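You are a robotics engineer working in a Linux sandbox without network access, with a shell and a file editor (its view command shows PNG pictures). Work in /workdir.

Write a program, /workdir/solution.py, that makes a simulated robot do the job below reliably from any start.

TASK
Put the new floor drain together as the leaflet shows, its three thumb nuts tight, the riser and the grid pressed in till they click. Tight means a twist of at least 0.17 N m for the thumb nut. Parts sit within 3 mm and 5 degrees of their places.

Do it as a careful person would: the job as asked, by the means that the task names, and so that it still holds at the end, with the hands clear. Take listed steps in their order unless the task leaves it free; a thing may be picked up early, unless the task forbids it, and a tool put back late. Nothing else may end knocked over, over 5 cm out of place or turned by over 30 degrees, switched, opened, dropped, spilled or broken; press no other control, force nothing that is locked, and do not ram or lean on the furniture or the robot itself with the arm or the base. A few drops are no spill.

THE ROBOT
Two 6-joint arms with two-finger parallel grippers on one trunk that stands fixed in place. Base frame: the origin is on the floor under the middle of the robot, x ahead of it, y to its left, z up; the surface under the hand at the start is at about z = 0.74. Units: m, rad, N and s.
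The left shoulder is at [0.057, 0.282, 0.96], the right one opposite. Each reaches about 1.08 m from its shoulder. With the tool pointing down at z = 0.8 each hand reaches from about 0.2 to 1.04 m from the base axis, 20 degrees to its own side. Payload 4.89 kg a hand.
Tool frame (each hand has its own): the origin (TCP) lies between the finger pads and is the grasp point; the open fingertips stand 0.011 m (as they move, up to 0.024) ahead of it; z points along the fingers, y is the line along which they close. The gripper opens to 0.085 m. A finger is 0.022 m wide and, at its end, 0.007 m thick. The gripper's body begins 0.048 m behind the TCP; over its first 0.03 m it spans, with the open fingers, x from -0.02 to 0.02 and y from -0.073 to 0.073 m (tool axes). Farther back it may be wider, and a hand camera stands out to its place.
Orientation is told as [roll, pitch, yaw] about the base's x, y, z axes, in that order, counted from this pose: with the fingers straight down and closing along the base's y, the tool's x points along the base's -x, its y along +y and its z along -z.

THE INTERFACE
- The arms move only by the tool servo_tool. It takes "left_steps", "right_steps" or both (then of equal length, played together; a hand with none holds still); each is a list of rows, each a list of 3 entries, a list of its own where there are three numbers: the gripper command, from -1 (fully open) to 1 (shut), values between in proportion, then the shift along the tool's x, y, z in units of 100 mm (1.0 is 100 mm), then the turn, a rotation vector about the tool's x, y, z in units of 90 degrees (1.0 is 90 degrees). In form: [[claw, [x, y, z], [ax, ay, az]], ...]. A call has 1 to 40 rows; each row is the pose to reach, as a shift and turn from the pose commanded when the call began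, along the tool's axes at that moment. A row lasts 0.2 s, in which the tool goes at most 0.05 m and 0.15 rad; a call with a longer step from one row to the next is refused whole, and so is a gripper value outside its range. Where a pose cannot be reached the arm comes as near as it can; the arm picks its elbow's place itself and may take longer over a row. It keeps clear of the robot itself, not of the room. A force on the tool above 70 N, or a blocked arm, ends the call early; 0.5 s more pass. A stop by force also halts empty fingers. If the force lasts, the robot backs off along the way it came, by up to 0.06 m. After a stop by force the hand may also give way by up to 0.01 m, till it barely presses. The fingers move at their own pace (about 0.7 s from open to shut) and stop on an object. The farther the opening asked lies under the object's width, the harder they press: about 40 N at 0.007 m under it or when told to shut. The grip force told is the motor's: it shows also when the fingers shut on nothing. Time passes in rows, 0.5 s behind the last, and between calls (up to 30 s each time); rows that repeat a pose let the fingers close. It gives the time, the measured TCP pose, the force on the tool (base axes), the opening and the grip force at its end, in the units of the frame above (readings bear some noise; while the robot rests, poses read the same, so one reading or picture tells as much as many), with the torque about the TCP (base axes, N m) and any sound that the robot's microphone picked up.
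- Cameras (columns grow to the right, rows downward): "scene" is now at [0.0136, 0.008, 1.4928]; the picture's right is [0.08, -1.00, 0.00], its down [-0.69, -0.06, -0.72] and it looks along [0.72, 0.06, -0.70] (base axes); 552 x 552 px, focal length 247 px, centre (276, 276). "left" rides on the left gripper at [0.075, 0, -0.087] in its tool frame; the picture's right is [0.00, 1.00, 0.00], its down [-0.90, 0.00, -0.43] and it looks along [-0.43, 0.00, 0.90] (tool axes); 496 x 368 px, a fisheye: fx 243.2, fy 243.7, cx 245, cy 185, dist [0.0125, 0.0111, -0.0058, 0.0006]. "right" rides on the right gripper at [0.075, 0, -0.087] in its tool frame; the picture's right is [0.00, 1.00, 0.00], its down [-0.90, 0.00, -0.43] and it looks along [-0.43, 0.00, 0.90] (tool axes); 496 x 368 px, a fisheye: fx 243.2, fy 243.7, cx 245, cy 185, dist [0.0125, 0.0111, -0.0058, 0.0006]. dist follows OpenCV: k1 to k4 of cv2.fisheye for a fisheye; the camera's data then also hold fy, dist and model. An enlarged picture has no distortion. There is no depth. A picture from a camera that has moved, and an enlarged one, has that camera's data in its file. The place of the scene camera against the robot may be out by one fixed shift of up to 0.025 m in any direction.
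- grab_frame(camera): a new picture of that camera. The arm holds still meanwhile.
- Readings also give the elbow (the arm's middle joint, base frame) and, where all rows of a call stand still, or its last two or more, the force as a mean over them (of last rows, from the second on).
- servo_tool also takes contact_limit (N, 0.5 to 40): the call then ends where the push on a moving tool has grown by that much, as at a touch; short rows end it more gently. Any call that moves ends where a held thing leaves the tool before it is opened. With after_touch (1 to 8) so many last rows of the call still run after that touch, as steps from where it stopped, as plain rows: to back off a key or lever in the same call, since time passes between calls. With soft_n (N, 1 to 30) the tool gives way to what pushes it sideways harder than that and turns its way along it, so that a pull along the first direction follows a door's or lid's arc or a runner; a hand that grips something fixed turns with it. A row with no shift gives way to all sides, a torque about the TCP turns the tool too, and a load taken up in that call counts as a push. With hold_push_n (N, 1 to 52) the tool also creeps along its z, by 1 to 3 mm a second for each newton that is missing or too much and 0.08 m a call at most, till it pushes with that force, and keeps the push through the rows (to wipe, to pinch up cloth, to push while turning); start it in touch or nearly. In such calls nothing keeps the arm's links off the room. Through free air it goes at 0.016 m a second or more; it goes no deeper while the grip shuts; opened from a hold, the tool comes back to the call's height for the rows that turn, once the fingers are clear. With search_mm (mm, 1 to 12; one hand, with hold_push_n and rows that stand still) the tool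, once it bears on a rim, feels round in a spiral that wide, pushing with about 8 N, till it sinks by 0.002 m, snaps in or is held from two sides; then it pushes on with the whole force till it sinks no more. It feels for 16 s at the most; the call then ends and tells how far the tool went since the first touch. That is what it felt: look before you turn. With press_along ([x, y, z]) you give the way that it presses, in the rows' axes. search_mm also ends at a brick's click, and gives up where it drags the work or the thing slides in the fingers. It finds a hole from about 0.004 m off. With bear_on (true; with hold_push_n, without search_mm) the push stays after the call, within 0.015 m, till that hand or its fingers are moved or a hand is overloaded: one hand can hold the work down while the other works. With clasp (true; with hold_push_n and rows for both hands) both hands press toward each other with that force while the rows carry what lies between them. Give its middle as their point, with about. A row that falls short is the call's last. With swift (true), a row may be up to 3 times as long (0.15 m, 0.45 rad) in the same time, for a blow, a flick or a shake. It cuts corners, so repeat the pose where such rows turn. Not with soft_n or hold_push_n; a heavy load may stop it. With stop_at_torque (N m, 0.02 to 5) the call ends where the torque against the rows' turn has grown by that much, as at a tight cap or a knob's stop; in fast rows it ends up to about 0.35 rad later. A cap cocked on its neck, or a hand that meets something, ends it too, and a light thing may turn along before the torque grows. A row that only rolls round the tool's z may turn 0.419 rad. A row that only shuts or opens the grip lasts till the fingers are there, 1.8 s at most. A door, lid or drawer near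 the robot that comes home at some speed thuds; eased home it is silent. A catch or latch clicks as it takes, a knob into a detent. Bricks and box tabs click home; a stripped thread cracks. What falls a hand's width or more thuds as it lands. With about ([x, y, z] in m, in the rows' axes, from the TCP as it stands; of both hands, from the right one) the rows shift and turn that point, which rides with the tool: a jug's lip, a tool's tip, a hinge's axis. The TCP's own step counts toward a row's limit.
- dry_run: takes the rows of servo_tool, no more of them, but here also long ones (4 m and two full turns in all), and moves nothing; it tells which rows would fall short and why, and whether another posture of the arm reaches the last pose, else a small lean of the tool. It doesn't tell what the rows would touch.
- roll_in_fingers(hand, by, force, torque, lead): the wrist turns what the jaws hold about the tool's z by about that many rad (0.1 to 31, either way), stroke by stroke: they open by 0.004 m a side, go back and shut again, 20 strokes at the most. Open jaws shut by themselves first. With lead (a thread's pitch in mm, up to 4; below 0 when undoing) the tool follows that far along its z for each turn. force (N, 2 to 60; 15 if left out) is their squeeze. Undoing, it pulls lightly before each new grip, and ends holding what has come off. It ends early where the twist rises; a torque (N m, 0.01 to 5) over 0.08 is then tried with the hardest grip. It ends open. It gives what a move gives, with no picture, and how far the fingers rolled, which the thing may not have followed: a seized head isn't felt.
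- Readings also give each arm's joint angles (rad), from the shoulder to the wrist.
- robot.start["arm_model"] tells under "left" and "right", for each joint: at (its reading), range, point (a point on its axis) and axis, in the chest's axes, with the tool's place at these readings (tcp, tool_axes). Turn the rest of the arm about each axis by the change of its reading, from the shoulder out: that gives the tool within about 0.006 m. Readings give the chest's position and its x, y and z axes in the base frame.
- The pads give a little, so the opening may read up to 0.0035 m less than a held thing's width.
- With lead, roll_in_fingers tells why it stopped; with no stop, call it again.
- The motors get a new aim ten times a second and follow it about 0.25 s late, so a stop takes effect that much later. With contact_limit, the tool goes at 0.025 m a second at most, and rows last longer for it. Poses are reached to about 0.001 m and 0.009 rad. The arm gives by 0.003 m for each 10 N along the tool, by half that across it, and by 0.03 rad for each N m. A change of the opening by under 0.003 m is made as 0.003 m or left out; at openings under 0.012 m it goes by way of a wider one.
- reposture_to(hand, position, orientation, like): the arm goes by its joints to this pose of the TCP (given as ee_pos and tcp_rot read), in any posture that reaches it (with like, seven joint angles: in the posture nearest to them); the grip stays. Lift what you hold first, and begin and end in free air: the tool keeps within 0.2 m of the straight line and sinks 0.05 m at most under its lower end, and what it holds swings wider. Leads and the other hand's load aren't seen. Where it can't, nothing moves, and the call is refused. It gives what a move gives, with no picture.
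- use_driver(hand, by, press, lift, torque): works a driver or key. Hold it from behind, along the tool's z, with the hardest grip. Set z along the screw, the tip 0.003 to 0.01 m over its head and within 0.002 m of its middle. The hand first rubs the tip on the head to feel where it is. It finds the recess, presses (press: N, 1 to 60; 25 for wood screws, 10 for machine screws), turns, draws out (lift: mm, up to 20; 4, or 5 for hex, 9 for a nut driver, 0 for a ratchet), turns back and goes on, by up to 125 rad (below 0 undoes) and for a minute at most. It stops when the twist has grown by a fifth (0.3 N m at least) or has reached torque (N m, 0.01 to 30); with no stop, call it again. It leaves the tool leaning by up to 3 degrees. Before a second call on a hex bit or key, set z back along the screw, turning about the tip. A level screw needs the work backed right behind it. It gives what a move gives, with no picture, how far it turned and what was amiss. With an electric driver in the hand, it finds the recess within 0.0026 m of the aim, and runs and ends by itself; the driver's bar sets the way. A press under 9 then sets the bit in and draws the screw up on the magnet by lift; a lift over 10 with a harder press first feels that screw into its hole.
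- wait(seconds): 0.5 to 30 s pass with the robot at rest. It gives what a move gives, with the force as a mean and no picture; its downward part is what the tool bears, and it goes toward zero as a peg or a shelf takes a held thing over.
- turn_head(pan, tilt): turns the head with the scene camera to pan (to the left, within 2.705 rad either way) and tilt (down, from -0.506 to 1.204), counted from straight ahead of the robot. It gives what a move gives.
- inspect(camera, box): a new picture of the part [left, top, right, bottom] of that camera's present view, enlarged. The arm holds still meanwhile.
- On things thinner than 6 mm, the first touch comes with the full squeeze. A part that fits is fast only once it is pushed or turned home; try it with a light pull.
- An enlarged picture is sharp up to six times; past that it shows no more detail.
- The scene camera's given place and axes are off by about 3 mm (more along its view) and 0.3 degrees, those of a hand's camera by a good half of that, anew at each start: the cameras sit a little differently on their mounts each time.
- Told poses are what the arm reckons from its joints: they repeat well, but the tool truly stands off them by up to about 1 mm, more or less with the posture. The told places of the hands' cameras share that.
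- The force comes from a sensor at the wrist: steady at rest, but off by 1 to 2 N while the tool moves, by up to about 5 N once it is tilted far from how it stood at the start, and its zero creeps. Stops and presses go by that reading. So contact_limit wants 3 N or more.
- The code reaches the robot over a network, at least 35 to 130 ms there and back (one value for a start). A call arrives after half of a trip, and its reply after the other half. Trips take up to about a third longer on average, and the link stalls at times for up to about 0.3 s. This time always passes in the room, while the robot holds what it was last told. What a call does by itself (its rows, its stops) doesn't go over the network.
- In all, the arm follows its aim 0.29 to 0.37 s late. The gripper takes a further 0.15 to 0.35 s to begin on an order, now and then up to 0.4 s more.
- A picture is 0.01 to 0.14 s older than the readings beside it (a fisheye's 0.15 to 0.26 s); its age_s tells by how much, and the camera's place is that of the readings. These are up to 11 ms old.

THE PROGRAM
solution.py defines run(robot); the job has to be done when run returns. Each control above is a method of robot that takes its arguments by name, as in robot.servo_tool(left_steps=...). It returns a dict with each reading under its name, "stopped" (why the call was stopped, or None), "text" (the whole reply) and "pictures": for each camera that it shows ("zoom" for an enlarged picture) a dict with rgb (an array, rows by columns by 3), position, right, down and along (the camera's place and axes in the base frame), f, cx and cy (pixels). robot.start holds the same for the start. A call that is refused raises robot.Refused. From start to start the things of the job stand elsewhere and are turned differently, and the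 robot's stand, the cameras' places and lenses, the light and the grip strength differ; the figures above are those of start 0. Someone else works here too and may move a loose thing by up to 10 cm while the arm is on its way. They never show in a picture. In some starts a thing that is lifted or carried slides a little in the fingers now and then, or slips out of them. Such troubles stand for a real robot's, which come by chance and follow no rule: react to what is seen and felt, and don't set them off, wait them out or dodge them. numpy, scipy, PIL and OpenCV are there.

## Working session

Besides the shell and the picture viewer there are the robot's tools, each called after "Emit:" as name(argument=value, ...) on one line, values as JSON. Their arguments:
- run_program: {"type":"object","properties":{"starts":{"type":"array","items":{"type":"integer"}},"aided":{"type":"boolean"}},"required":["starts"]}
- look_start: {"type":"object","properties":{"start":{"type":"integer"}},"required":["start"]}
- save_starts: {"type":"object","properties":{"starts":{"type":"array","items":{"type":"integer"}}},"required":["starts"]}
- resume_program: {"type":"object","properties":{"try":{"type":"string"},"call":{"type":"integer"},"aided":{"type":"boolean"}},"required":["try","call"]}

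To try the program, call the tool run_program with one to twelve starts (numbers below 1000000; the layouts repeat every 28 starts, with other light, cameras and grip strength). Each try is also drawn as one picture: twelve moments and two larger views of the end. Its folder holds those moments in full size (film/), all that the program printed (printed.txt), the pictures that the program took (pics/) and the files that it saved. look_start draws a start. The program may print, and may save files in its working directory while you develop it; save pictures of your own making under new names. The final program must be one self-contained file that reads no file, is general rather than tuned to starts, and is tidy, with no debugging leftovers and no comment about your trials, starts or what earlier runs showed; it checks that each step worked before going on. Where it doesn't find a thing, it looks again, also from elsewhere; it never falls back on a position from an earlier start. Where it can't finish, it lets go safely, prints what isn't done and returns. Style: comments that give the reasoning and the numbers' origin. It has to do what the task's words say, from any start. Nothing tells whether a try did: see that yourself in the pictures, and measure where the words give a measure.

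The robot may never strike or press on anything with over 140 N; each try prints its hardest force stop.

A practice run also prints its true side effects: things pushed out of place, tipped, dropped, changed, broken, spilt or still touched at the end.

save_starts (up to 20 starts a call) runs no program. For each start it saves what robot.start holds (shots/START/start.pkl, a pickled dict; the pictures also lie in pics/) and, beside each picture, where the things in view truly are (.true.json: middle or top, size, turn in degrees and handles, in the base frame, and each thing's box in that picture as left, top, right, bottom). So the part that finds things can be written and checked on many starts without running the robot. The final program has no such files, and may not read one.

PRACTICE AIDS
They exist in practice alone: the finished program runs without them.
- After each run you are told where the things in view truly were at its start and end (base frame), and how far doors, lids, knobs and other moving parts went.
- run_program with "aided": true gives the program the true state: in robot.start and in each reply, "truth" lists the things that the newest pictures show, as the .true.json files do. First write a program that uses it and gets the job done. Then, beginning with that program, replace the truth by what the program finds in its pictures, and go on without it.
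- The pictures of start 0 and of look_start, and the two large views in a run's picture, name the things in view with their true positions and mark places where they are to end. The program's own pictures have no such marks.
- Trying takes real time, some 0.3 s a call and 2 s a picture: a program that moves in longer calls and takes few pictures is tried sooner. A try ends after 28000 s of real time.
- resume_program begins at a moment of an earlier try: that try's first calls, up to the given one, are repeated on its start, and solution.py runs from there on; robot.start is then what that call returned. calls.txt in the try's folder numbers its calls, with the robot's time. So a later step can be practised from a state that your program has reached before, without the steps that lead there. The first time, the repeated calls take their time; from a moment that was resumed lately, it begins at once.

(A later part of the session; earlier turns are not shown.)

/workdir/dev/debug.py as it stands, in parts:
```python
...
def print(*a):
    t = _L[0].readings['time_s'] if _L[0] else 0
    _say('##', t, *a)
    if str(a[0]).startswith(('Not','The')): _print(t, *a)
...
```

Emit:
run_program(starts=[24,22], aided=true)

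```text
start 24: the program ran to its end; ended at 455 s after 253 calls; force stops 0; side effects: none; picture: runs/056_start24/film.png
truly, at the start (base frame, m): drain pot middle [0.843, 0.099, 0.777], turned 90.0 degrees; trap cup middle [0.976, 0.162, 0.762], turned -94.0 degrees; flange seal middle [0.863, -0.123, 0.754], turned -64.0 degrees; clamp ring middle [0.705, 0.358, 0.756], turned -121.0 degrees; hair sieve middle [1.016, 0.323, 0.754], turned 84.0 degrees; thumb nut middle [0.719, 0.067, 0.748], turned 47.0 degrees; thumb nut middle [0.614, 0.007, 0.748], turned 150.0 degrees; thumb nut middle [0.709, -0.008, 0.748], turned -72.0 degrees; drain riser middle [0.673, -0.201, 0.782], turned 40.0 degrees; drain grid middle [0.831, -0.311, 0.748], turned -140.0 degrees; ring rest middle [0.705, 0.358, 0.746], turned -121.0 degrees; seal rest middle [0.863, -0.123, 0.746], turned -64.0 degrees
truly, at the end (base frame, m): drain pot middle [0.716, 0.182, 0.777], turned 86.0 degrees; trap cup middle [0.726, 0.181, 0.766], turned -117.0 degrees; flange seal middle [0.727, 0.18, 0.798], turned -47.0 degrees; clamp ring middle [0.727, 0.181, 0.805], turned -154.0 degrees; hair sieve middle [1.016, 0.323, 0.754], turned 84.0 degrees; thumb nut middle [0.692, 0.128, 0.821], turned -173.0 degrees; thumb nut middle [0.699, 0.238, 0.821], turned -87.0 degrees; thumb nut middle [0.791, 0.177, 0.821], turned 41.0 degrees; drain riser middle [0.673, -0.201, 0.782], turned 40.0 degrees; drain grid middle [0.831, -0.311, 0.748], turned -140.0 degrees; ring rest middle [0.705, 0.358, 0.746], turned -121.0 degrees
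454.7 The drain is put together.

start 22: the program ran to its end; ended at 602 s after 321 calls; force stops 0; side effects: none; picture: runs/056_start22/film.png
truly, at the start (base frame, m): drain pot middle [0.868, 0.08, 0.777], turned -179.0 degrees; trap cup middle [0.834, 0.247, 0.762], turned -21.0 degrees; flange seal middle [0.875, -0.131, 0.754], turned -99.0 degrees; clamp ring middle [0.769, 0.427, 0.756], turned -83.0 degrees; hair sieve middle [0.984, 0.333, 0.754], turned -11.0 degrees; thumb nut middle [0.745, 0.011, 0.748], turned -126.0 degrees; thumb nut middle [0.737, -0.055, 0.748], turned 93.0 degrees; thumb nut middle [0.707, 0.117, 0.748], turned 88.0 degrees; drain riser middle [0.674, -0.336, 0.782], turned 36.0 degrees; drain grid middle [0.863, -0.329, 0.748], turned -43.0 degrees; seal rest middle [0.875, -0.131, 0.746], turned -99.0 degrees
truly, at the end (base frame, m): drain pot middle [0.796, 0.072, 0.777], turned 159.0 degrees; trap cup middle [0.801, 0.083, 0.766], turned -72.0 degrees; clamp ring middle [0.8, 0.083, 0.805], turned -81.0 degrees; hair sieve middle [0.984, 0.333, 0.754], turned -11.0 degrees; thumb nut middle [0.841, 0.033, 0.821], turned 173.0 degrees; thumb nut middle [0.823, 0.143, 0.821], turned -119.0 degrees; thumb nut middle [0.737, 0.073, 0.821], turned 146.0 degrees; drain riser middle [0.674, -0.336, 0.782], turned 36.0 degrees; drain grid middle [0.863, -0.329, 0.748], turned -43.0 degrees; ring rest middle [0.769, 0.427, 0.746], turned -83.0 degrees
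602.2 The drain is put together.
```

```bash
cd /workdir && cat > solution.py <<'P'
def run(robot):
    s = robot.start
    print({k: s.get(k) for k in ('time_s', 'left_ee_pos', 'left_tcp_rot', 'left_wrist_force', 'left_wrist_torque', 'left_width', 'stopped', 'heard')})
P
grep "lower<bring<start_nut\|catch_thread" runs/056_start24/log.txt | cut -c1-150 | sed -n 7,12p
```

```text
213 t=379.8 l lower<bring<start_nut p=[0.7886, 0.1781, 0.8433] r=[-0.0, 0.0, 2.52] F=[-0.5, 0.0, 0.5] Mz=-0.01 w=0.0232 g=38.9 {'contact_limit': 4} ST
214 t=385.4 l roll<catch_thread<lower p=[0.7876, 0.1778, 0.8425] r=[0.0, -0.0, -2.89] F=[0.5, -0.3, -0.3] Mz=0.03 w=0.0232 g=19.9 {'stop_at_torque': 0
215 t=387.0 l catch_thread<lower<bring p=[0.7876, 0.1777, 0.8456] r=[0.0, -0.0, -2.89] F=[-0.2, -0.2, -2.8] Mz=0.0 w=0.0232 g=20.5   
216 t=387.9 l catch_thread<lower<bring p=[0.7882, 0.178, 0.8434] r=[0.0, -0.0, -2.89] F=[1.2, 0.1, 0.1] Mz=-0.01 w=0.0232 g=20.6   
241 t=426.5 l lower<bring<start_nut p=[0.6977, 0.2381, 0.8498] r=[-0.0, 0.0, 2.52] F=[0.5, -0.2, -0.7] Mz=0.02 w=0.0241 g=38.8   
242 t=427.8 l lower<bring<start_nut p=[0.6977, 0.2381, 0.8433] r=[-0.0, 0.0, 2.52] F=[0.4, -0.4, 0.6] Mz=0.0 w=0.0241 g=39.4 {'contact_limit': 4} STOP
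```

Emit:
resume_program(try="055_start24", call=182)

```text
start 24: the program ran to its end; ended at 323 s after 0 calls; force stops 0; side effects: drain nut3 is still touched; picture: runs/057_start24/film.png
truly, at the start (base frame, m): drain pot middle [0.843, 0.099, 0.777], turned 90.0 degrees; trap cup middle [0.976, 0.162, 0.762], turned -94.0 degrees; flange seal middle [0.863, -0.123, 0.754], turned -64.0 degrees; clamp ring middle [0.705, 0.358, 0.756], turned -121.0 degrees; hair sieve middle [1.016, 0.323, 0.754], turned 84.0 degrees; thumb nut middle [0.719, 0.067, 0.748], turned 47.0 degrees; thumb nut middle [0.614, 0.007, 0.748], turned 150.0 degrees; thumb nut middle [0.709, -0.008, 0.748], turned -72.0 degrees; drain riser middle [0.673, -0.201, 0.782], turned 40.0 degrees; drain grid middle [0.831, -0.311, 0.748], turned -140.0 degrees; ring rest middle [0.705, 0.358, 0.746], turned -121.0 degrees; seal rest middle [0.863, -0.123, 0.746], turned -64.0 degrees
truly, at the end (base frame, m): drain pot middle [0.731, 0.166, 0.778], turned 83.0 degrees; trap cup middle [0.742, 0.165, 0.766], turned -175.0 degrees; flange seal middle [0.742, 0.165, 0.798], turned -59.0 degrees; clamp ring middle [0.742, 0.165, 0.806], turned -157.0 degrees; hair sieve middle [1.016, 0.323, 0.754], turned 84.0 degrees; thumb nut middle [0.704, 0.114, 0.821], turned -155.0 degrees; thumb nut middle [0.614, 0.007, 0.748], turned 150.0 degrees; thumb nut middle [0.806, 0.158, 0.823], turned -51.0 degrees; drain riser middle [0.673, -0.201, 0.782], turned 40.0 degrees; drain grid middle [0.831, -0.311, 0.748], turned -140.0 degrees; ring rest middle [0.705, 0.358, 0.746], turned -121.0 degrees; seal rest middle [0.863, -0.124, 0.746], turned -63.0 degrees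; drain leaflet middle [1.145, -0.003, 0.873], turned -89.0 degrees
{'time_s': 323.0, 'left_ee_pos': [0.8044, 0.1579, 0.8469], 'left_tcp_rot': [-0.002, 0.003, 2.512], 'left_wrist_force': [-1.1, 0.4, 0.2], 'left_wrist_torque': [-0.04, -0.14, -0.03], 'left_width': 0.0232, 'stopped': "stopped in row 1 (left hand): the force on the tool changed by as much as was asked; the commanded pose now lies on the row's line, as far along as the tool got", 'heard': None}
```

Emit:
resume_program(try="055_start24", call=183)

```text
start 24: the program ran to its end; ended at 324 s after 0 calls; force stops 0; side effects: drain nut3 is still touched; picture: runs/058_start24/film.png
truly, at the start (base frame, m): drain pot middle [0.843, 0.099, 0.777], turned 90.0 degrees; trap cup middle [0.976, 0.162, 0.762], turned -94.0 degrees; flange seal middle [0.863, -0.123, 0.754], turned -64.0 degrees; clamp ring middle [0.705, 0.358, 0.756], turned -121.0 degrees; hair sieve middle [1.016, 0.323, 0.754], turned 84.0 degrees; thumb nut middle [0.719, 0.067, 0.748], turned 47.0 degrees; thumb nut middle [0.614, 0.007, 0.748], turned 150.0 degrees; thumb nut middle [0.709, -0.008, 0.748], turned -72.0 degrees; drain riser middle [0.673, -0.201, 0.782], turned 40.0 degrees; drain grid middle [0.831, -0.311, 0.748], turned -140.0 degrees; ring rest middle [0.705, 0.358, 0.746], turned -121.0 degrees; seal rest middle [0.863, -0.123, 0.746], turned -64.0 degrees
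truly, at the end (base frame, m): drain pot middle [0.734, 0.165, 0.78], turned 83.0 degrees; trap cup middle [0.746, 0.164, 0.769], turned -175.0 degrees; flange seal middle [0.744, 0.164, 0.802], turned -59.0 degrees; clamp ring middle [0.744, 0.165, 0.809], turned -157.0 degrees; hair sieve middle [1.016, 0.323, 0.754], turned 84.0 degrees; thumb nut middle [0.704, 0.114, 0.823], turned -155.0 degrees; thumb nut middle [0.614, 0.007, 0.748], turned 150.0 degrees; thumb nut middle [0.806, 0.158, 0.831], turned -51.0 degrees; drain riser middle [0.673, -0.201, 0.782], turned 40.0 degrees; drain grid middle [0.831, -0.311, 0.748], turned -140.0 degrees; ring rest middle [0.705, 0.358, 0.746], turned -121.0 degrees; seal rest middle [0.863, -0.124, 0.746], turned -63.0 degrees; drain leaflet middle [1.145, -0.003, 0.873], turned -89.0 degrees
{'time_s': 323.9, 'left_ee_pos': [0.8043, 0.1578, 0.8549], 'left_tcp_rot': [-0.004, 0.003, 2.512], 'left_wrist_force': [-0.2, 0.6, -3.6], 'left_wrist_torque': [-0.01, -0.1, 0.01], 'left_width': 0.0232, 'stopped': None, 'heard': None}
```

```bash
cd /workdir && ls && diff <(cat src/p1_head.py src/p2_vision.py src/p3_arm.py src/p4_table.py src/p5_job.py) dev/final_055.py | head; cat build.sh; wc -l src/*.py
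```

```text
build.sh
dev
lg
pics
runs
shots
show.py
sm
solution.py
src
src_bak1
src_bak2
src_bak3
src_bak4
src_bak5
src_bak6
src_old
start0
#!/bin/bash
# build.sh [dev [state.json ...]]   env CFG = python dict
cd /workdir; cat src/p[1-9]*.py > solution.py
if [ "$1" = dev ]; then shift
  if [ -n "$1" ]; then python - "$@" >> solution.py <<'P'
import sys
print("_STATE = '''[" + ','.join(open(f).read() for f in sys.argv[1:]) + "]'''")
P
  else echo "_STATE = None" >> solution.py; fi
  echo "_CFG = dict(${CFG})" >> solution.py
  cat dev/debug.py >> solution.py
fi
python -c "import ast;ast.parse(open('solution.py').read())" && wc -l solution.py
   206 src/p1_head.py
   464 src/p2_vision.py
   210 src/p3_arm.py
    82 src/p4_table.py
   896 src/p5_job.py
  1858 total
```

```bash
cd /workdir && cat src/p5_job.py
```

```text
# ---------------------------------------------------------------- The job

class Job:
    def __init__(self, robot):
        self.link = Link(robot)
        self.arms = [Arm(self.link, 'left', 1), Arm(self.link, 'right', -1)]
        self.leader = self.arms[0]  # the arm that went over the table last
        self.pot = None
        self.leaflet = None
        self.loose = []
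        self.rests = []
        self.room = None            # two corners of a box round all that lay on the table: surely table
        self.surveys = 0
        self.searches = 0           # blind searches since one last led to a part
        self.drags = 0
        self.calibrated = False
        self.outlet_known = False
        self.wary = False           # whether something may lie otherwise than is known
        self.fitted = []
        self.lifts = [None] * 3     # for each stud, how far its nut stands above the seat
        self.tight = []
        self.clicked = []
        self.first_sight = None     # where the held nut was seen, in the tool's frame, as it was gripped

    # ---- What stands where

    def seat(self, part, stud=0):
        return self.pot * Pose(part.seat * UP + (STUD_CIRCLE * heading(STUDS[stud]) if part is NUT else 0))

    def studs(self):
        """The studs, and the nuts that are on them, with their poses."""
        seats = [self.seat(NUT, stud) for stud in range(3)]
        return ([(STUD, seat + -NUT.seat * UP) for seat in seats]
                + [(NUT, seat + lift * UP) for seat, lift in zip(seats, self.lifts) if lift is not None])

    def drain(self):
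        """The parts of the drain so far, with their poses."""
        return [*((part, self.seat(part)) for part in (POT, *self.fitted) if part is not NUT),
                (OUTLET, self.pot * OUTLET_PLACE), *self.studs()]

    def lying(self, but=None):
        """The loose parts that no hand holds, with their poses."""
        left_out = [but, *(arm.load for arm in self.arms)]
        return [(thing.part, thing.pose) for thing in self.loose if thing not in left_out]

    def rods(self):
        """The leaflet as level rods, 3 cm apart, just behind its front."""
        if self.leaflet is None:
            return []
        return [(ROD, self.leaflet * Pose(point + [0.005, 0, 0], turn(np.array([np.pi / 2, 0, 0]))))
                for point in leaflet_face(0, np.arange(0.02, 0.3, 0.03))]

    def posts(self):
        """All that stands on the table, the leaflet aside."""
        return posts_of([*(self.drain() if self.pot else []), *self.lying(), *self.rests])

    def skyline(self):
        """A height that clears the posts, and after a mishap even a clamp ring that stands on its edge."""
        return np.max(self.posts()[:, 2], initial=TABLE + (0.15 if self.wary else 0.095))

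    @property
    def landmark(self):
        """The part that shows best where the drain stands."""
        return RING if RING in self.fitted else POT

    # ---- Moving about

    def other(self, arm):
        return self.arms[arm is self.arms[0]]

    def nearest_arm(self, place):
        return min(self.arms, key=lambda arm: apart(arm.base, place))

    def above(self, arm, tool, extra=0.0):
        """The pose, raised till hand and load are 1 cm over the skyline."""
        return arm.within_reach(tool + max(self.skyline() + 0.01 + extra - arm.undersides(tool)[:, 2].min(), 0) * UP)

    def travel(self, arm, goal, opening=None, settle=0):
        """Up, then over to the goal or to above it."""
        raised = self.above(arm, arm.tool)
        if raised.p[2] > arm.tool.p[2] + 0.004:
            arm.move(raised)
        if opening is not None:
            arm.aim_fingers(opening)
        arm.move(self.above(arm, goal), settle=settle)

    def carry(self, arm, goal, settle=0):
        """Takes the load to the goal or to above it, low and round things, so that it can't fall far."""
        # The table counts as a wide post, for a load that swings lower on the way than at its ends.
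        posts, steps = np.vstack([self.posts(), [0, 0, TABLE + 0.005, 9]]), np.arange(33)
        tools = arm.between(*(tool + (TABLE + 0.02 - arm.undersides(tool)[:, 2].min()) * UP
                              for tool in (arm.tool, goal)), steps / 32)
        discs = np.array([arm.undersides(tool) for tool in tools])
        way = goal.p - arm.tool.p
        sideways = heading(np.arctan2(way[1], way[0]) + np.pi / 2)

        def plan(corner, detour):
            """The way that bends aside at one step: its cost, its shifts and the rise that each stretch needs."""
            shifts = np.interp(steps, (0, corner, 32), (0, detour, 0))[:, None] * sideways
            path = discs + np.pad(shifts, ((0, 0), (0, 1)))[:, None]
            rises = headroom(path, posts)
            rises[-1] = max(rises[-1], goal.p[2] - tools[-1].p[2])
            lengths = apart(path[1:, -1], path[:-1, -1])
            # It isn't worth coming down for less than 5 cm of the way.
            shortest = 1 + 2 * int(min(0.025 / (lengths.mean() + 1e-6), 31))
            rises = grey_closing(np.maximum(rises[1:], rises[:-1]), shortest)
            # A way 4 cm higher counts double; a nut that fell into the pot could not be got out again.
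            risk = 1 + 25 * rises + 30 * (apart(path[1:, -1], self.pot.p) < 0.055) * (arm.load.part is NUT)
            bend = tools[corner] + shifts[corner]
            astray = detour and (self.inside(path[corner, -1]) < 0.02 or arm.stretch(bend) > STRETCH)
            return np.inf if astray else lengths @ risk + 0.1 * abs(detour), shifts, rises, corner * bool(detour)

        routes = [plan(corner, 0.03 * detour) for corner in (8, 16, 24) for detour in range(-7, 8)]
        _, shifts, rises, corner = min(routes, key=itemgetter(0))
        levels = np.digitize(rises, (0.008, 0.04))  # over the bare table, over flat parts, over tall ones
        for _, stretch in groupby(steps[:-1], lambda step: (levels[step], step < corner)):
            stretch = list(stretch)
            for step in (stretch[0], stretch[-1] + 1):
                tool = arm.within_reach(tools[step] + shifts[step] + rises[stretch].max() * UP)
                if step == 32 or np.linalg.norm(tool.p - arm.tool.p) > 0.003:
                    arm.move(tool, settle=settle * (step == 32))

    def inside(self, place):
        """How far a place lies inside the room; less than zero outside it."""
        return min(*(place[:2] - self.room[0]), *(self.room[1] - place[:2]))

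    def before_leaflet(self, place):
        """How far a place lies before the leaflet's foot; infinitely far if it lies beside it."""
        behind, aside, _ = self.leaflet.inward(place) if self.leaflet else (0, 1, 0)
        return -behind if abs(aside) < 0.3 else np.inf

    def park(self, arm):
        if np.linalg.norm(arm.tool.p - arm.home.p) > 0.02:
            self.travel(arm, arm.home, OPEN)

    def engage(self, arm):
        """Gives this arm the table."""
        self.park(self.other(arm))
        self.leader = arm
        return arm

    def hover(self, arm, place, twist=0.0):
        """Takes the empty hand to where its camera looks down on the place from about 25 cm."""
        tool = arm.upright(np.array([*place[:2], TABLE + 0.17]), twist)
        tool, rods = self.above(arm, tool + 0.02 * tool.x, 0.04), tubes_of(self.rods())
        while clearance(arm.balls(tool, OPEN), rods) < 0.015:
            tool += -0.01 * self.leaflet.x
        self.travel(arm, tool, OPEN, settle=1)

    # ---- Looking

    def spot(self, views, part, middle, reach):
        """The places where the part stands upright in whole views, the best fit first."""
        fits = [fit([view], part, place, ON_TABLE, 0.01) for view in views for place in view.find(part, middle, reach)]
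        found = []
        for pose, quality in sorted(fits, key=lambda result: -result[1]):
            printed = self.before_leaflet(pose.p) < 0  # the leaflet has pictures of all the parts
            if quality > GOOD_FIT and not printed and all(apart(pose.p, other.p) > 0.02 for other in found):
                found.append(pose)
        return found

    def survey(self):
        """Finds the drain, and the parts whose places aren't known, from high above; each time from elsewhere."""
        aside = (0.2, 0.14, 0.3)[self.surveys % 3]
        self.surveys += 1
        views = []
        for arm in self.arms:  # from this height the two fisheyes take in all the table that the arms reach
            self.travel(arm, Pose([0.76, aside * arm.side, 1.18], hand_axes(0)), OPEN, settle=1)
        for arm in self.arms:  # the second picture looks farther ahead, to the leaflet
            views.append(arm.look())
            arm.move(Pose([0.78, aside * arm.side, 1.18], hand_axes(0, np.array([0, -0.22, 0]))), settle=1)
            views.append(arm.look())
        self.leaflet = self.leaflet or find_leaflet(views)
        middle = np.array([0.8, 0, TABLE])
        for pose in self.spot(views, self.landmark, middle + self.landmark.seat * UP, 0.6)[:1]:
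            if self.pot is None or apart(pose.p, self.pot.p) > 0.006:  # more than such a view's error
                self.pot = Pose([*pose.p[:2], TABLE], self.pot.R if self.pot else np.eye(3))
                self.outlet_known = False
        if self.pot is None:
            raise Mishap('the pot is not to be seen')
        # Whatever shows within the drain's outline is no loose part.
        block = Part('drain', ((0, 0.05, 0, 0.05), (0, 0.078, 0.05, 0.092 if NUT in self.fitted else 0.06)))
        for view in views:
            view.screens = [(block, self.pot)]
        for part in dict.fromkeys(ORDER):
            if self.missing(part):
                known = [pose for other, pose in self.lying() if other is part]
                poses = self.spot(views, part, middle + REST.height * UP * (part in (SEAL, RING)), 0.6)
                poses = [pose for pose in poses if all(apart(pose.p, other.p) > 0.02 for other in known)]
                self.loose += [Thing(part, pose, self.room is None) for pose in poses[:self.missing(part)]]
        if self.room is None:
            self.rests = [(REST, Pose([*pose.p[:2], TABLE])) for part, pose in self.lying() if part in (SEAL, RING)]
            places = [pose.p[:2] for _, pose in [*self.lying(), (POT, self.pot)]]
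            # The table's near edge may be right before the nearest part; its other edges are farther off.
            self.room = np.array([np.min(places, 0) - [0, 0.08], np.max(places, 0) + 0.08])
        for part in ORDER[len(self.fitted):][:1]:  # the part that is due may have fallen, and lie any way up
            if self.missing(part):
                for view in views:
                    view.screens = [*self.drain(), *self.lying(), *self.rods()]
                places = search(views, part, self.room + [[-0.06], [0.06]])[:2]
                # In the drain or under its flange, it may not show from afar.
                places[1:1] = [self.seat(part, stud) for stud in range(ORDER.count(part))]
                self.loose.append(Thing(part, places[self.searches % len(places)], False))
                self.searches += 1

    def missing(self, part):
        return ORDER.count(part) - self.fitted.count(part) - sum(thing.part is part for thing in self.loose)

    def locate(self, thing):
        """Measures a thing that may lie any way up, from three sides; once more if it lay off to one side."""
        part = thing.part
        for _ in range(2):
            middle, screens, views = part.middle(thing.pose), [*self.drain(), *self.lying(thing)], []
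            arm = self.engage(self.nearest_arm(middle))
            for twist in (1.7, -1.7, 0):
                self.hover(arm, middle, twist * arm.side)
                views.append(arm.look(part, Pose(middle - part.height / 2 * UP), screens, 0.05))
            thing.pose, quality = discern(views, part, thing.pose)
            if quality < 0.25 or apart(part.middle(thing.pose), middle) < 0.03:  # nothing there, or well in view
                break
        if any(np.linalg.norm(part.middle(pose) - part.middle(thing.pose)) < 0.012
               for other, pose in screens if other is part):
            quality = 0.0  # this is another nut, whose place is known: two can't have their middles so close
        # The sieve casts its colour on the riser's wall, which blurs its edge; a nut on its side glints.
        blurred = part is SIEVE and apart(thing.pose.p, self.pot.p) < 0.01
        if quality < (0.35 if blurred else 0.42 if part is NUT else GOOD_FIT):
            self.loose.remove(thing)
            if quality > 0.1:  # a scrap of it shows
                self.make_room(thing)
            raise Mishap(f'the {part.name} is not where it was last seen')
        thing.pose, thing.sure, self.searches = views[-1].align(part, thing.pose), True, 0

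    def sight(self, arm, part, pose, spread, screens):
        """Measures a part that is expected at the pose, or was shifted from there.

        Returns its pose and the enlarged view, or twice None. The enlarged view has a margin of 14 mm;
        the whole view is searched 14 cm round, as someone may move a thing by 10 cm.
        """
        for _ in range(2):
            view = arm.look(part, pose, screens)
            found, quality = fit([view], part, pose, spread, 0.006)
            if quality > GOOD_FIT and apart(found.p, pose.p) < 0.014:
                return found, view
            others = [other for kind, other in screens if kind is part]
            places = [place for place in self.spot([arm.look(screens=screens)], part, pose.p, 0.14)
                      if all(apart(place.p, other.p) > 0.02 for other in others)]
            if not places:
                break
            pose = Pose(min(places[:1 + 2 * (part is NUT)], key=lambda place: apart(place.p, pose.p)).p, pose.R)
        return None, None

    def sight_drain(self, arm):
        """Measures the drain's place and turn from where the hand is; returns the view, or None if it doesn't show."""
        mark = self.landmark
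        screens = [(part, pose) for part, pose in self.drain() if part in (RISER, NUT)] + self.lying()
        pose, view = self.sight(arm, mark, self.seat(mark), LEVEL if self.calibrated else ANY_HEIGHT, screens)
        if pose is None:
            return None
        view.screens = [screen for screen in view.screens if screen[0] is not NUT or screen not in screens]
        # A stud shows 16 mm of its side over the flange, 5 mm over the ring; its top is chamfered by 1 mm.
        lifts, side = list(zip(STUDS, self.lifts)), 0.016 if mark is POT else 0.005
        bare = [(stud, STUD.height - 0.001, STUD.radius, side) for stud, lift in lifts if lift is None]
        nuts = [(stud, NUT.seat + lift + NUT.height, NUT.radius, 0) for stud, lift in lifts if lift is not None]
        pot = pose + -mark.seat * UP
        moved = apart(pot.p, self.pot.p)
        self.outlet_known &= bool(moved < 0.012)  # the hands' own work shifts it less than that
< truncated lines 269-581 >
...e(arm, tool)), settle=1)
            arm.load.vantages.append(arm.tool)
            if not self.check_hold(arm):
                return None
            if self.sight_drain(arm):
                return self.plan_fit(arm, stud)
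        raise Mishap('the pot is not where it was')

    def lower(self, arm, tool):
        """Lowers the load by touch; returns whether it came to rest on its seat."""
        part = arm.load.part
        self.travel(arm, tool)
        arm.move(tool + (part.entry + 0.006) * UP, settle=3)
        idle = arm.read('wrist_force')[2]
        arm.move(tool + -0.004 * UP, touch=4)  # contact_limit wants 3 N or more
        return arm.tool.p[2] - tool.p[2] < part.slack and (part is not NUT or self.catch_thread(arm, idle))

    def bring(self, thing, stud=0):
        """Takes the thing to its seat; returns the arm, which still holds it."""
        part, arm = thing.part, None
        for _ in range(6):
            takers = [arm for arm in self.arms if self.can_fit(arm, part, stud)]
            if not takers:
                raise Mishap(f'the seat of the {part.name} is out of reach')
            if not thing.sure:
                self.locate(thing)
            arm = arm or self.pick(thing, takers)
            tool = arm in takers and self.line_up(arm, stud)
            if tool and self.lower(arm, tool):
                return arm
            if not tool or part is NUT:  # other parts are lined up once more as they are held
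                self.set_down(arm, takers)
                arm = None
        raise Mishap(f'the {part.name} does not go onto its seat')

    def is_seated(self, thing):
        """Whether a part that was just measured sits on its seat: within the task's 3 mm, and 4 of its 5 degrees."""
        part, pose = thing.part, thing.pose
        if apart(pose.p, self.pot.p) > 0.025 or abs(pose.p[2] - TABLE - part.seat) > 0.003 or pose.tilt > 0.07:
            return False
        if part is RING:  # it hides the pot, but can lie level at that height only with the studs through it
            return True
        self.over_drain(self.engage(self.leader))  # the pot may have been nudged
        return apart(pose.p, self.pot.p) < 0.003

    def fit_part(self, part):
        """Puts cup, seal, ring, riser or sieve in place, unless it is seen to be there."""
        thing = self.find_loose(part)[0]
        for _ in range(4):
            if part is RING:
                self.settle_ring(thing)
            if self.is_seated(thing):
                self.loose.remove(thing)
                self.fitted.append(part)
                return
            self.bring(thing).release()
            thing.pose, thing.sure = self.seat(part), False
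            self.locate(thing)
        raise Mishap(f'the {part.name} does not stay on its seat')

    def bear_on_rim(self, arm, rim, twist=0.0):
        """Stands the open fingers on a rim of about their span, one on each side, so that a push is straight."""
        tool = arm.upright(rim + fingertip(OPEN) * UP, twist)
        self.travel(arm, tool, OPEN)
        arm.move(tool + 0.012 * UP)
        arm.move(tool + -0.002 * UP, touch=5)

    def settle_ring(self, thing):
        """Pushes the ring down if it has canted and stuck on the studs, whose tops are 14 mm above its seat."""
        if apart(thing.pose.p, self.pot.p) < 0.005 and 0.0015 < thing.pose.p[2] - TABLE - RING.seat < 0.01:
            arm = self.engage(self.nearest_arm(self.pot.p))
            for twist in (0, np.pi / 2):  # crosswise, so that the high side is met
                self.bear_on_rim(arm, thing.pose.p + RING.height * UP, twist)
                arm.push_down(12)
            self.locate(thing)

    def press(self, arm, part):
        """Pushes down till the part clicks, which takes up to 30 N."""
        for force in (22, 32, 42):
            if self.link.clicks <= len(self.clicked):
                arm.push_down(force)
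        if self.link.clicks <= len(self.clicked):
            raise Mishap(f'the {part.name} does not click in')
        self.clicked.append(part)
        print(f'The {part.name} has clicked in.')
        self.link.clicks = len(self.clicked)

    def press_riser(self):
        arm = self.engage(self.nearest_arm(self.pot.p))
        self.over_drain(arm)
        self.bear_on_rim(arm, self.seat(RISER).p + RISER.height * UP)
        self.press(arm, RISER)

    def fit_grid(self):
        thing = self.find_loose(GRID)[0]
        arm = self.bring(thing)
        self.press(arm, GRID)
        self.loose.remove(thing)
        self.fitted.append(GRID)
        arm.release()

    def find_loose(self, part):
        things = [thing for thing in self.loose if thing.part is part]
        if not things:
            raise Mishap(f'no loose {part.name} is to be seen')
        return things

    # ---- The thumb nuts (24 mm wide: openings of 18 or 19 mm hold one, 34 or 36 mm pass round it)

    def catch_thread(self, arm, idle):
        """Turns the nut by one stroke; returns whether a light pull then shows that it holds.

        The first strokes stop at 0.06 N m, before the nut can take the loose pot far round with it.
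        """
        arm.roll(arm.twist(arm.tool) + TWIST, 0.018, stop_at_torque=0.06)
        level = arm.tool
        for lift in (0.004, 0.007):
            arm.move(level + lift * UP, settle=3)
            if idle - arm.read('wrist_force')[2] > 1.2:  # tipping the pot takes about 2 N
                arm.move(level)
                return True
        return False

    def count_started(self, thing, stud):
        self.loose.remove(thing)
        self.fitted.append(NUT)
        self.lifts[stud] = 0.004

    def sight_nut(self, arm, stud):
        """Measures a started nut; one that isn't upright on its stud counts as loose again."""
        expected = self.seat(NUT, stud) + self.lifts[stud] * UP
        view = arm.look(NUT, expected)
        pose, quality = fit([view], NUT, expected, LEVEL, 0.005)
        if quality < GOOD_FIT or apart(pose.p, expected.p) > 0.005 or view.bore(pose) < -0.5:
            self.lifts[stud] = None
            self.fitted.remove(NUT)
            self.loose.append(Thing(NUT, expected, False))
            raise Mishap('a nut is not to be seen on its stud')
        return pose

    def start_nut(self):
        """Sets a nut on a free stud and gives it two strokes, which leave it 4 mm above its seat."""
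        def effort(thing, stud):
            """The length of the way; much more where no one hand, upright, reaches both its ends."""
            ends = np.array([thing.pose.p, self.seat(NUT, stud).p])
            return apart(*ends) + 10 * min(np.maximum(apart(arm.base, ends), 0.89).sum() for arm in self.arms)

        free = [stud for stud in range(3) if self.lifts[stud] is None]
        thing, stud = min(product(self.find_loose(NUT), free), key=lambda pair: effort(*pair))
        if thing.pose.p[2] > TABLE + RING.seat and thing.pose.tilt < 0.15:
            self.over_drain(self.engage(self.leader))
            if apart(thing.pose.p, self.seat(NUT, stud).p) < 0.007:  # beside the stud it would be 11 mm off
                return self.count_started(thing, stud)
        arm = self.bring(thing, stud)
        arm.load = None
        self.count_started(thing, stud)
        arm.roll(arm.twist(arm.tool) - TWIST, 0.034)
        arm.roll(2 * TWIST, 0.019, stop_at_torque=0.06)
        arm.set_fingers(0.034)
        self.over_drain(arm)  # the light pot may have swung round the stud
        self.sight_nut(arm, stud)

    def plan_steady(self, helper, worker, tool):
        """A pose in which the helper's fingertips bear on the ring, clear of the worker's turning hand."""
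        swept = np.vstack([worker.balls(pose, 0.034) for pose in (tool.spun(angle) for angle in around(16))]
                          + [worker.balls(pose, OPEN)
                             for pose in worker.between(worker.home, tool + 0.04 * UP, np.linspace(0, 1, 12))])
        tubes = tubes_of([*self.studs(), *self.lying(), *self.rods()])

        def cost(option):
            balls = helper.balls(option, 0.02)
            gap = np.min(np.linalg.norm(balls[:, None, :3] - swept[:, :3], axis=2) - balls[:, 3:] - swept[:, 3])
            return burden(helper, option, 0.02, tubes) + 0.05 / min(gap, 0.05) if gap > 0.005 else np.inf

        options = []
        for angle, swing, lean in product(around(24), np.linspace(-0.9, 0.9, 7), (0.6, 0.75)):
            # Pressed near its inner edge, over the pot's wall, the drain doesn't tip.
            contact = self.pot.outward(0.056 * heading(angle) + (RING.seat + RING.height) * UP)
            outward = self.pot.yaw + angle + swing
            axes = hand_axes(outward + np.pi, lean * heading(outward + np.pi / 2))
            options.append(Pose(contact - axes @ [0.011, 0, 0.024], axes))
        return best_of(options, cost)

    def tighten(self, stud):
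        """One hand holds the light pot down, which would else spin, while the other tightens the nut."""
        def on_nut(arm, nut):
            return arm.upright(nut.p + (0.006 + fingertip(NUT.grips[0].width)) * UP)

        def nut():
            return self.seat(NUT, stud) + self.lifts[stud] * UP

        planned = self.pot
        for worker in sorted(self.arms, key=lambda arm: arm.side * (self.pot.p[1] - nut().p[1])):
            helper = self.other(worker)
            steady = self.can_fit(worker, NUT, stud) and self.plan_steady(helper, worker, on_nut(worker, nut()))
            if steady:
                break
        else:
            raise Mishap('the pot cannot be steadied')
        expected = nut()
        self.over_drain(self.engage(helper))
        if apart(nut().p, expected.p) > 0.008 or not self.outlet_known:
            return  # the pot stands otherwise than the plan had it, so the step is planned anew
        steady = self.pot * planned.inverse() * steady
        self.travel(helper, steady, 0.02)
        helper.move(steady + 0.008 * UP)
        helper.move(steady + -0.004 * UP, touch=4)
        if abs(helper.tool.p[2] - steady.p[2]) > 0.005:
            raise Mishap('the fingers did not come to bear on the ring')
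        helper.push_down(12, bear_on=True)  # friction under the fingers and the pot then holds against 0.3 N m
        self.leader = worker
        self.travel(worker, on_nut(worker, nut()) + 0.04 * UP, 0.05, settle=1)
        pose = self.sight_nut(worker, stud)
        worker.aim_fingers(0.036)
        worker.move(on_nut(worker, pose), touch=5)
        self.lifts[stud] = 0.002
        torque = self.turn_tight(worker)
        worker.set_fingers(0.036)
        if torque < 0.22:  # the 0.17 asked for, and a margin for the sensor
            raise Mishap('a nut does not come tight')
        self.lifts[stud] = 0.0
        self.tight.append(stud)
        print(f'A thumb nut is tight, at {torque:.2f} N m.')
        worker.move(on_nut(worker, pose) + 0.04 * UP)
        for arm in (worker, helper):
            self.park(arm)

    def turn_tight(self, arm):
        """Runs the nut down and tightens it; returns the torque at the end.

        The aim is 0.28 N m: well over the 0.17 asked for, and under the 0.36 at which the fingers slip.
        """
        for _ in range(8):  # a stroke is most of a turn, and at most six turns remain
            arm.roll(arm.twist(arm.tool) - TWIST, 0.034)
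            zero = arm.read('wrist_torque')[2]
            if arm.roll(2 * TWIST, 0, stop_at_torque=0.13)['stopped']:
                break
        if arm.twist(arm.tool) < -0.5:  # too little of the wrist's range is left
            arm.roll(-3, 0.034)
        angle = 0.4
        for _ in range(8):  # the torque grows by about 0.12 N m a radian as the seal is squeezed
            arm.roll(min(angle, arm.twist(arm.tool) + TWIST), 0)
            torque = arm.read('wrist_torque')[2] - zero
            if torque > 0.25:
                break
            angle = np.clip((0.28 - torque) / 0.12, 0.15, 0.6)
        return torque

    # ---- The whole

    def to_do(self):
        """The steps that remain, in their order: what each is called, and how it is done."""
        steps = [(f'fit the {part.name}', partial(self.fit_part, part))
                 for part in (CUP, SEAL, RING) if part not in self.fitted]
        steps += [('start a thumb nut', self.start_nut)] * self.lifts.count(None)
        steps += [('tighten a thumb nut', partial(self.tighten, stud)) for stud in range(3) if stud not in self.tight]
        steps += [('fit the riser', partial(self.fit_part, RISER))] * (RISER not in self.fitted)
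        steps += [('press the riser in', self.press_riser)] * (RISER not in self.clicked)
        steps += [('fit the sieve', partial(self.fit_part, SIEVE))] * (SIEVE not in self.fitted)
        return steps + [('press the grid in', self.fit_grid)] * (GRID not in self.fitted)

    def work(self):
        """Does what remains of the job."""
        self.survey()
        if not self.calibrated:
            self.calibrate()
        for _ in range(40):  # thirteen steps, each of which may have to be planned anew
            if not self.to_do():
                break
            for thing in [thing for thing in self.loose if not thing.sure]:
                self.locate(thing)
            self.wary = False
            if self.outlet_known:
                self.slide_drain()
            _, step = self.to_do()[0]
            (step if self.outlet_known else self.find_outlet)()
        for arm in self.arms:
            self.park(arm)

    def free_hands(self):
        """Puts down what is held and parks both arms, the one that came last first."""
        for arm in (self.leader, self.other(self.leader)):
            if arm.load in self.loose:
                with suppress(Mishap):
                    self.set_down(arm, self.arms)
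            if arm.load:  # there is no way to a free spot, so it is lowered gently onto what is beneath it
                arm.load.sure = False
                arm.move(arm.tool + -0.2 * UP, touch=4)
            if arm.load or arm.read('finger_force') > 5:
                arm.load = None
                arm.set_fingers(min(arm.opening + 0.009, OPEN))
            self.park(arm)

    def run(self):
        """Works till the job is done, or till one step has gone wrong ten times."""
        setbacks = []  # how many steps remained at each mishap
        while setbacks.count(len(self.to_do())) < 10:
            try:
                if setbacks:
                    self.free_hands()
                self.work()
                break
            except Mishap as mishap:
                print(f'Looking afresh: {mishap}.')
                setbacks.append(len(self.to_do()))
                self.wary = True
        if self.to_do():
            with suppress(Mishap):
                self.free_hands()
            print('Not done: ' + ', '.join(name for name, _ in self.to_do()) + '.')
        else:
            print('The drain is put together.')


def run(robot):
    Job(robot).run()
```

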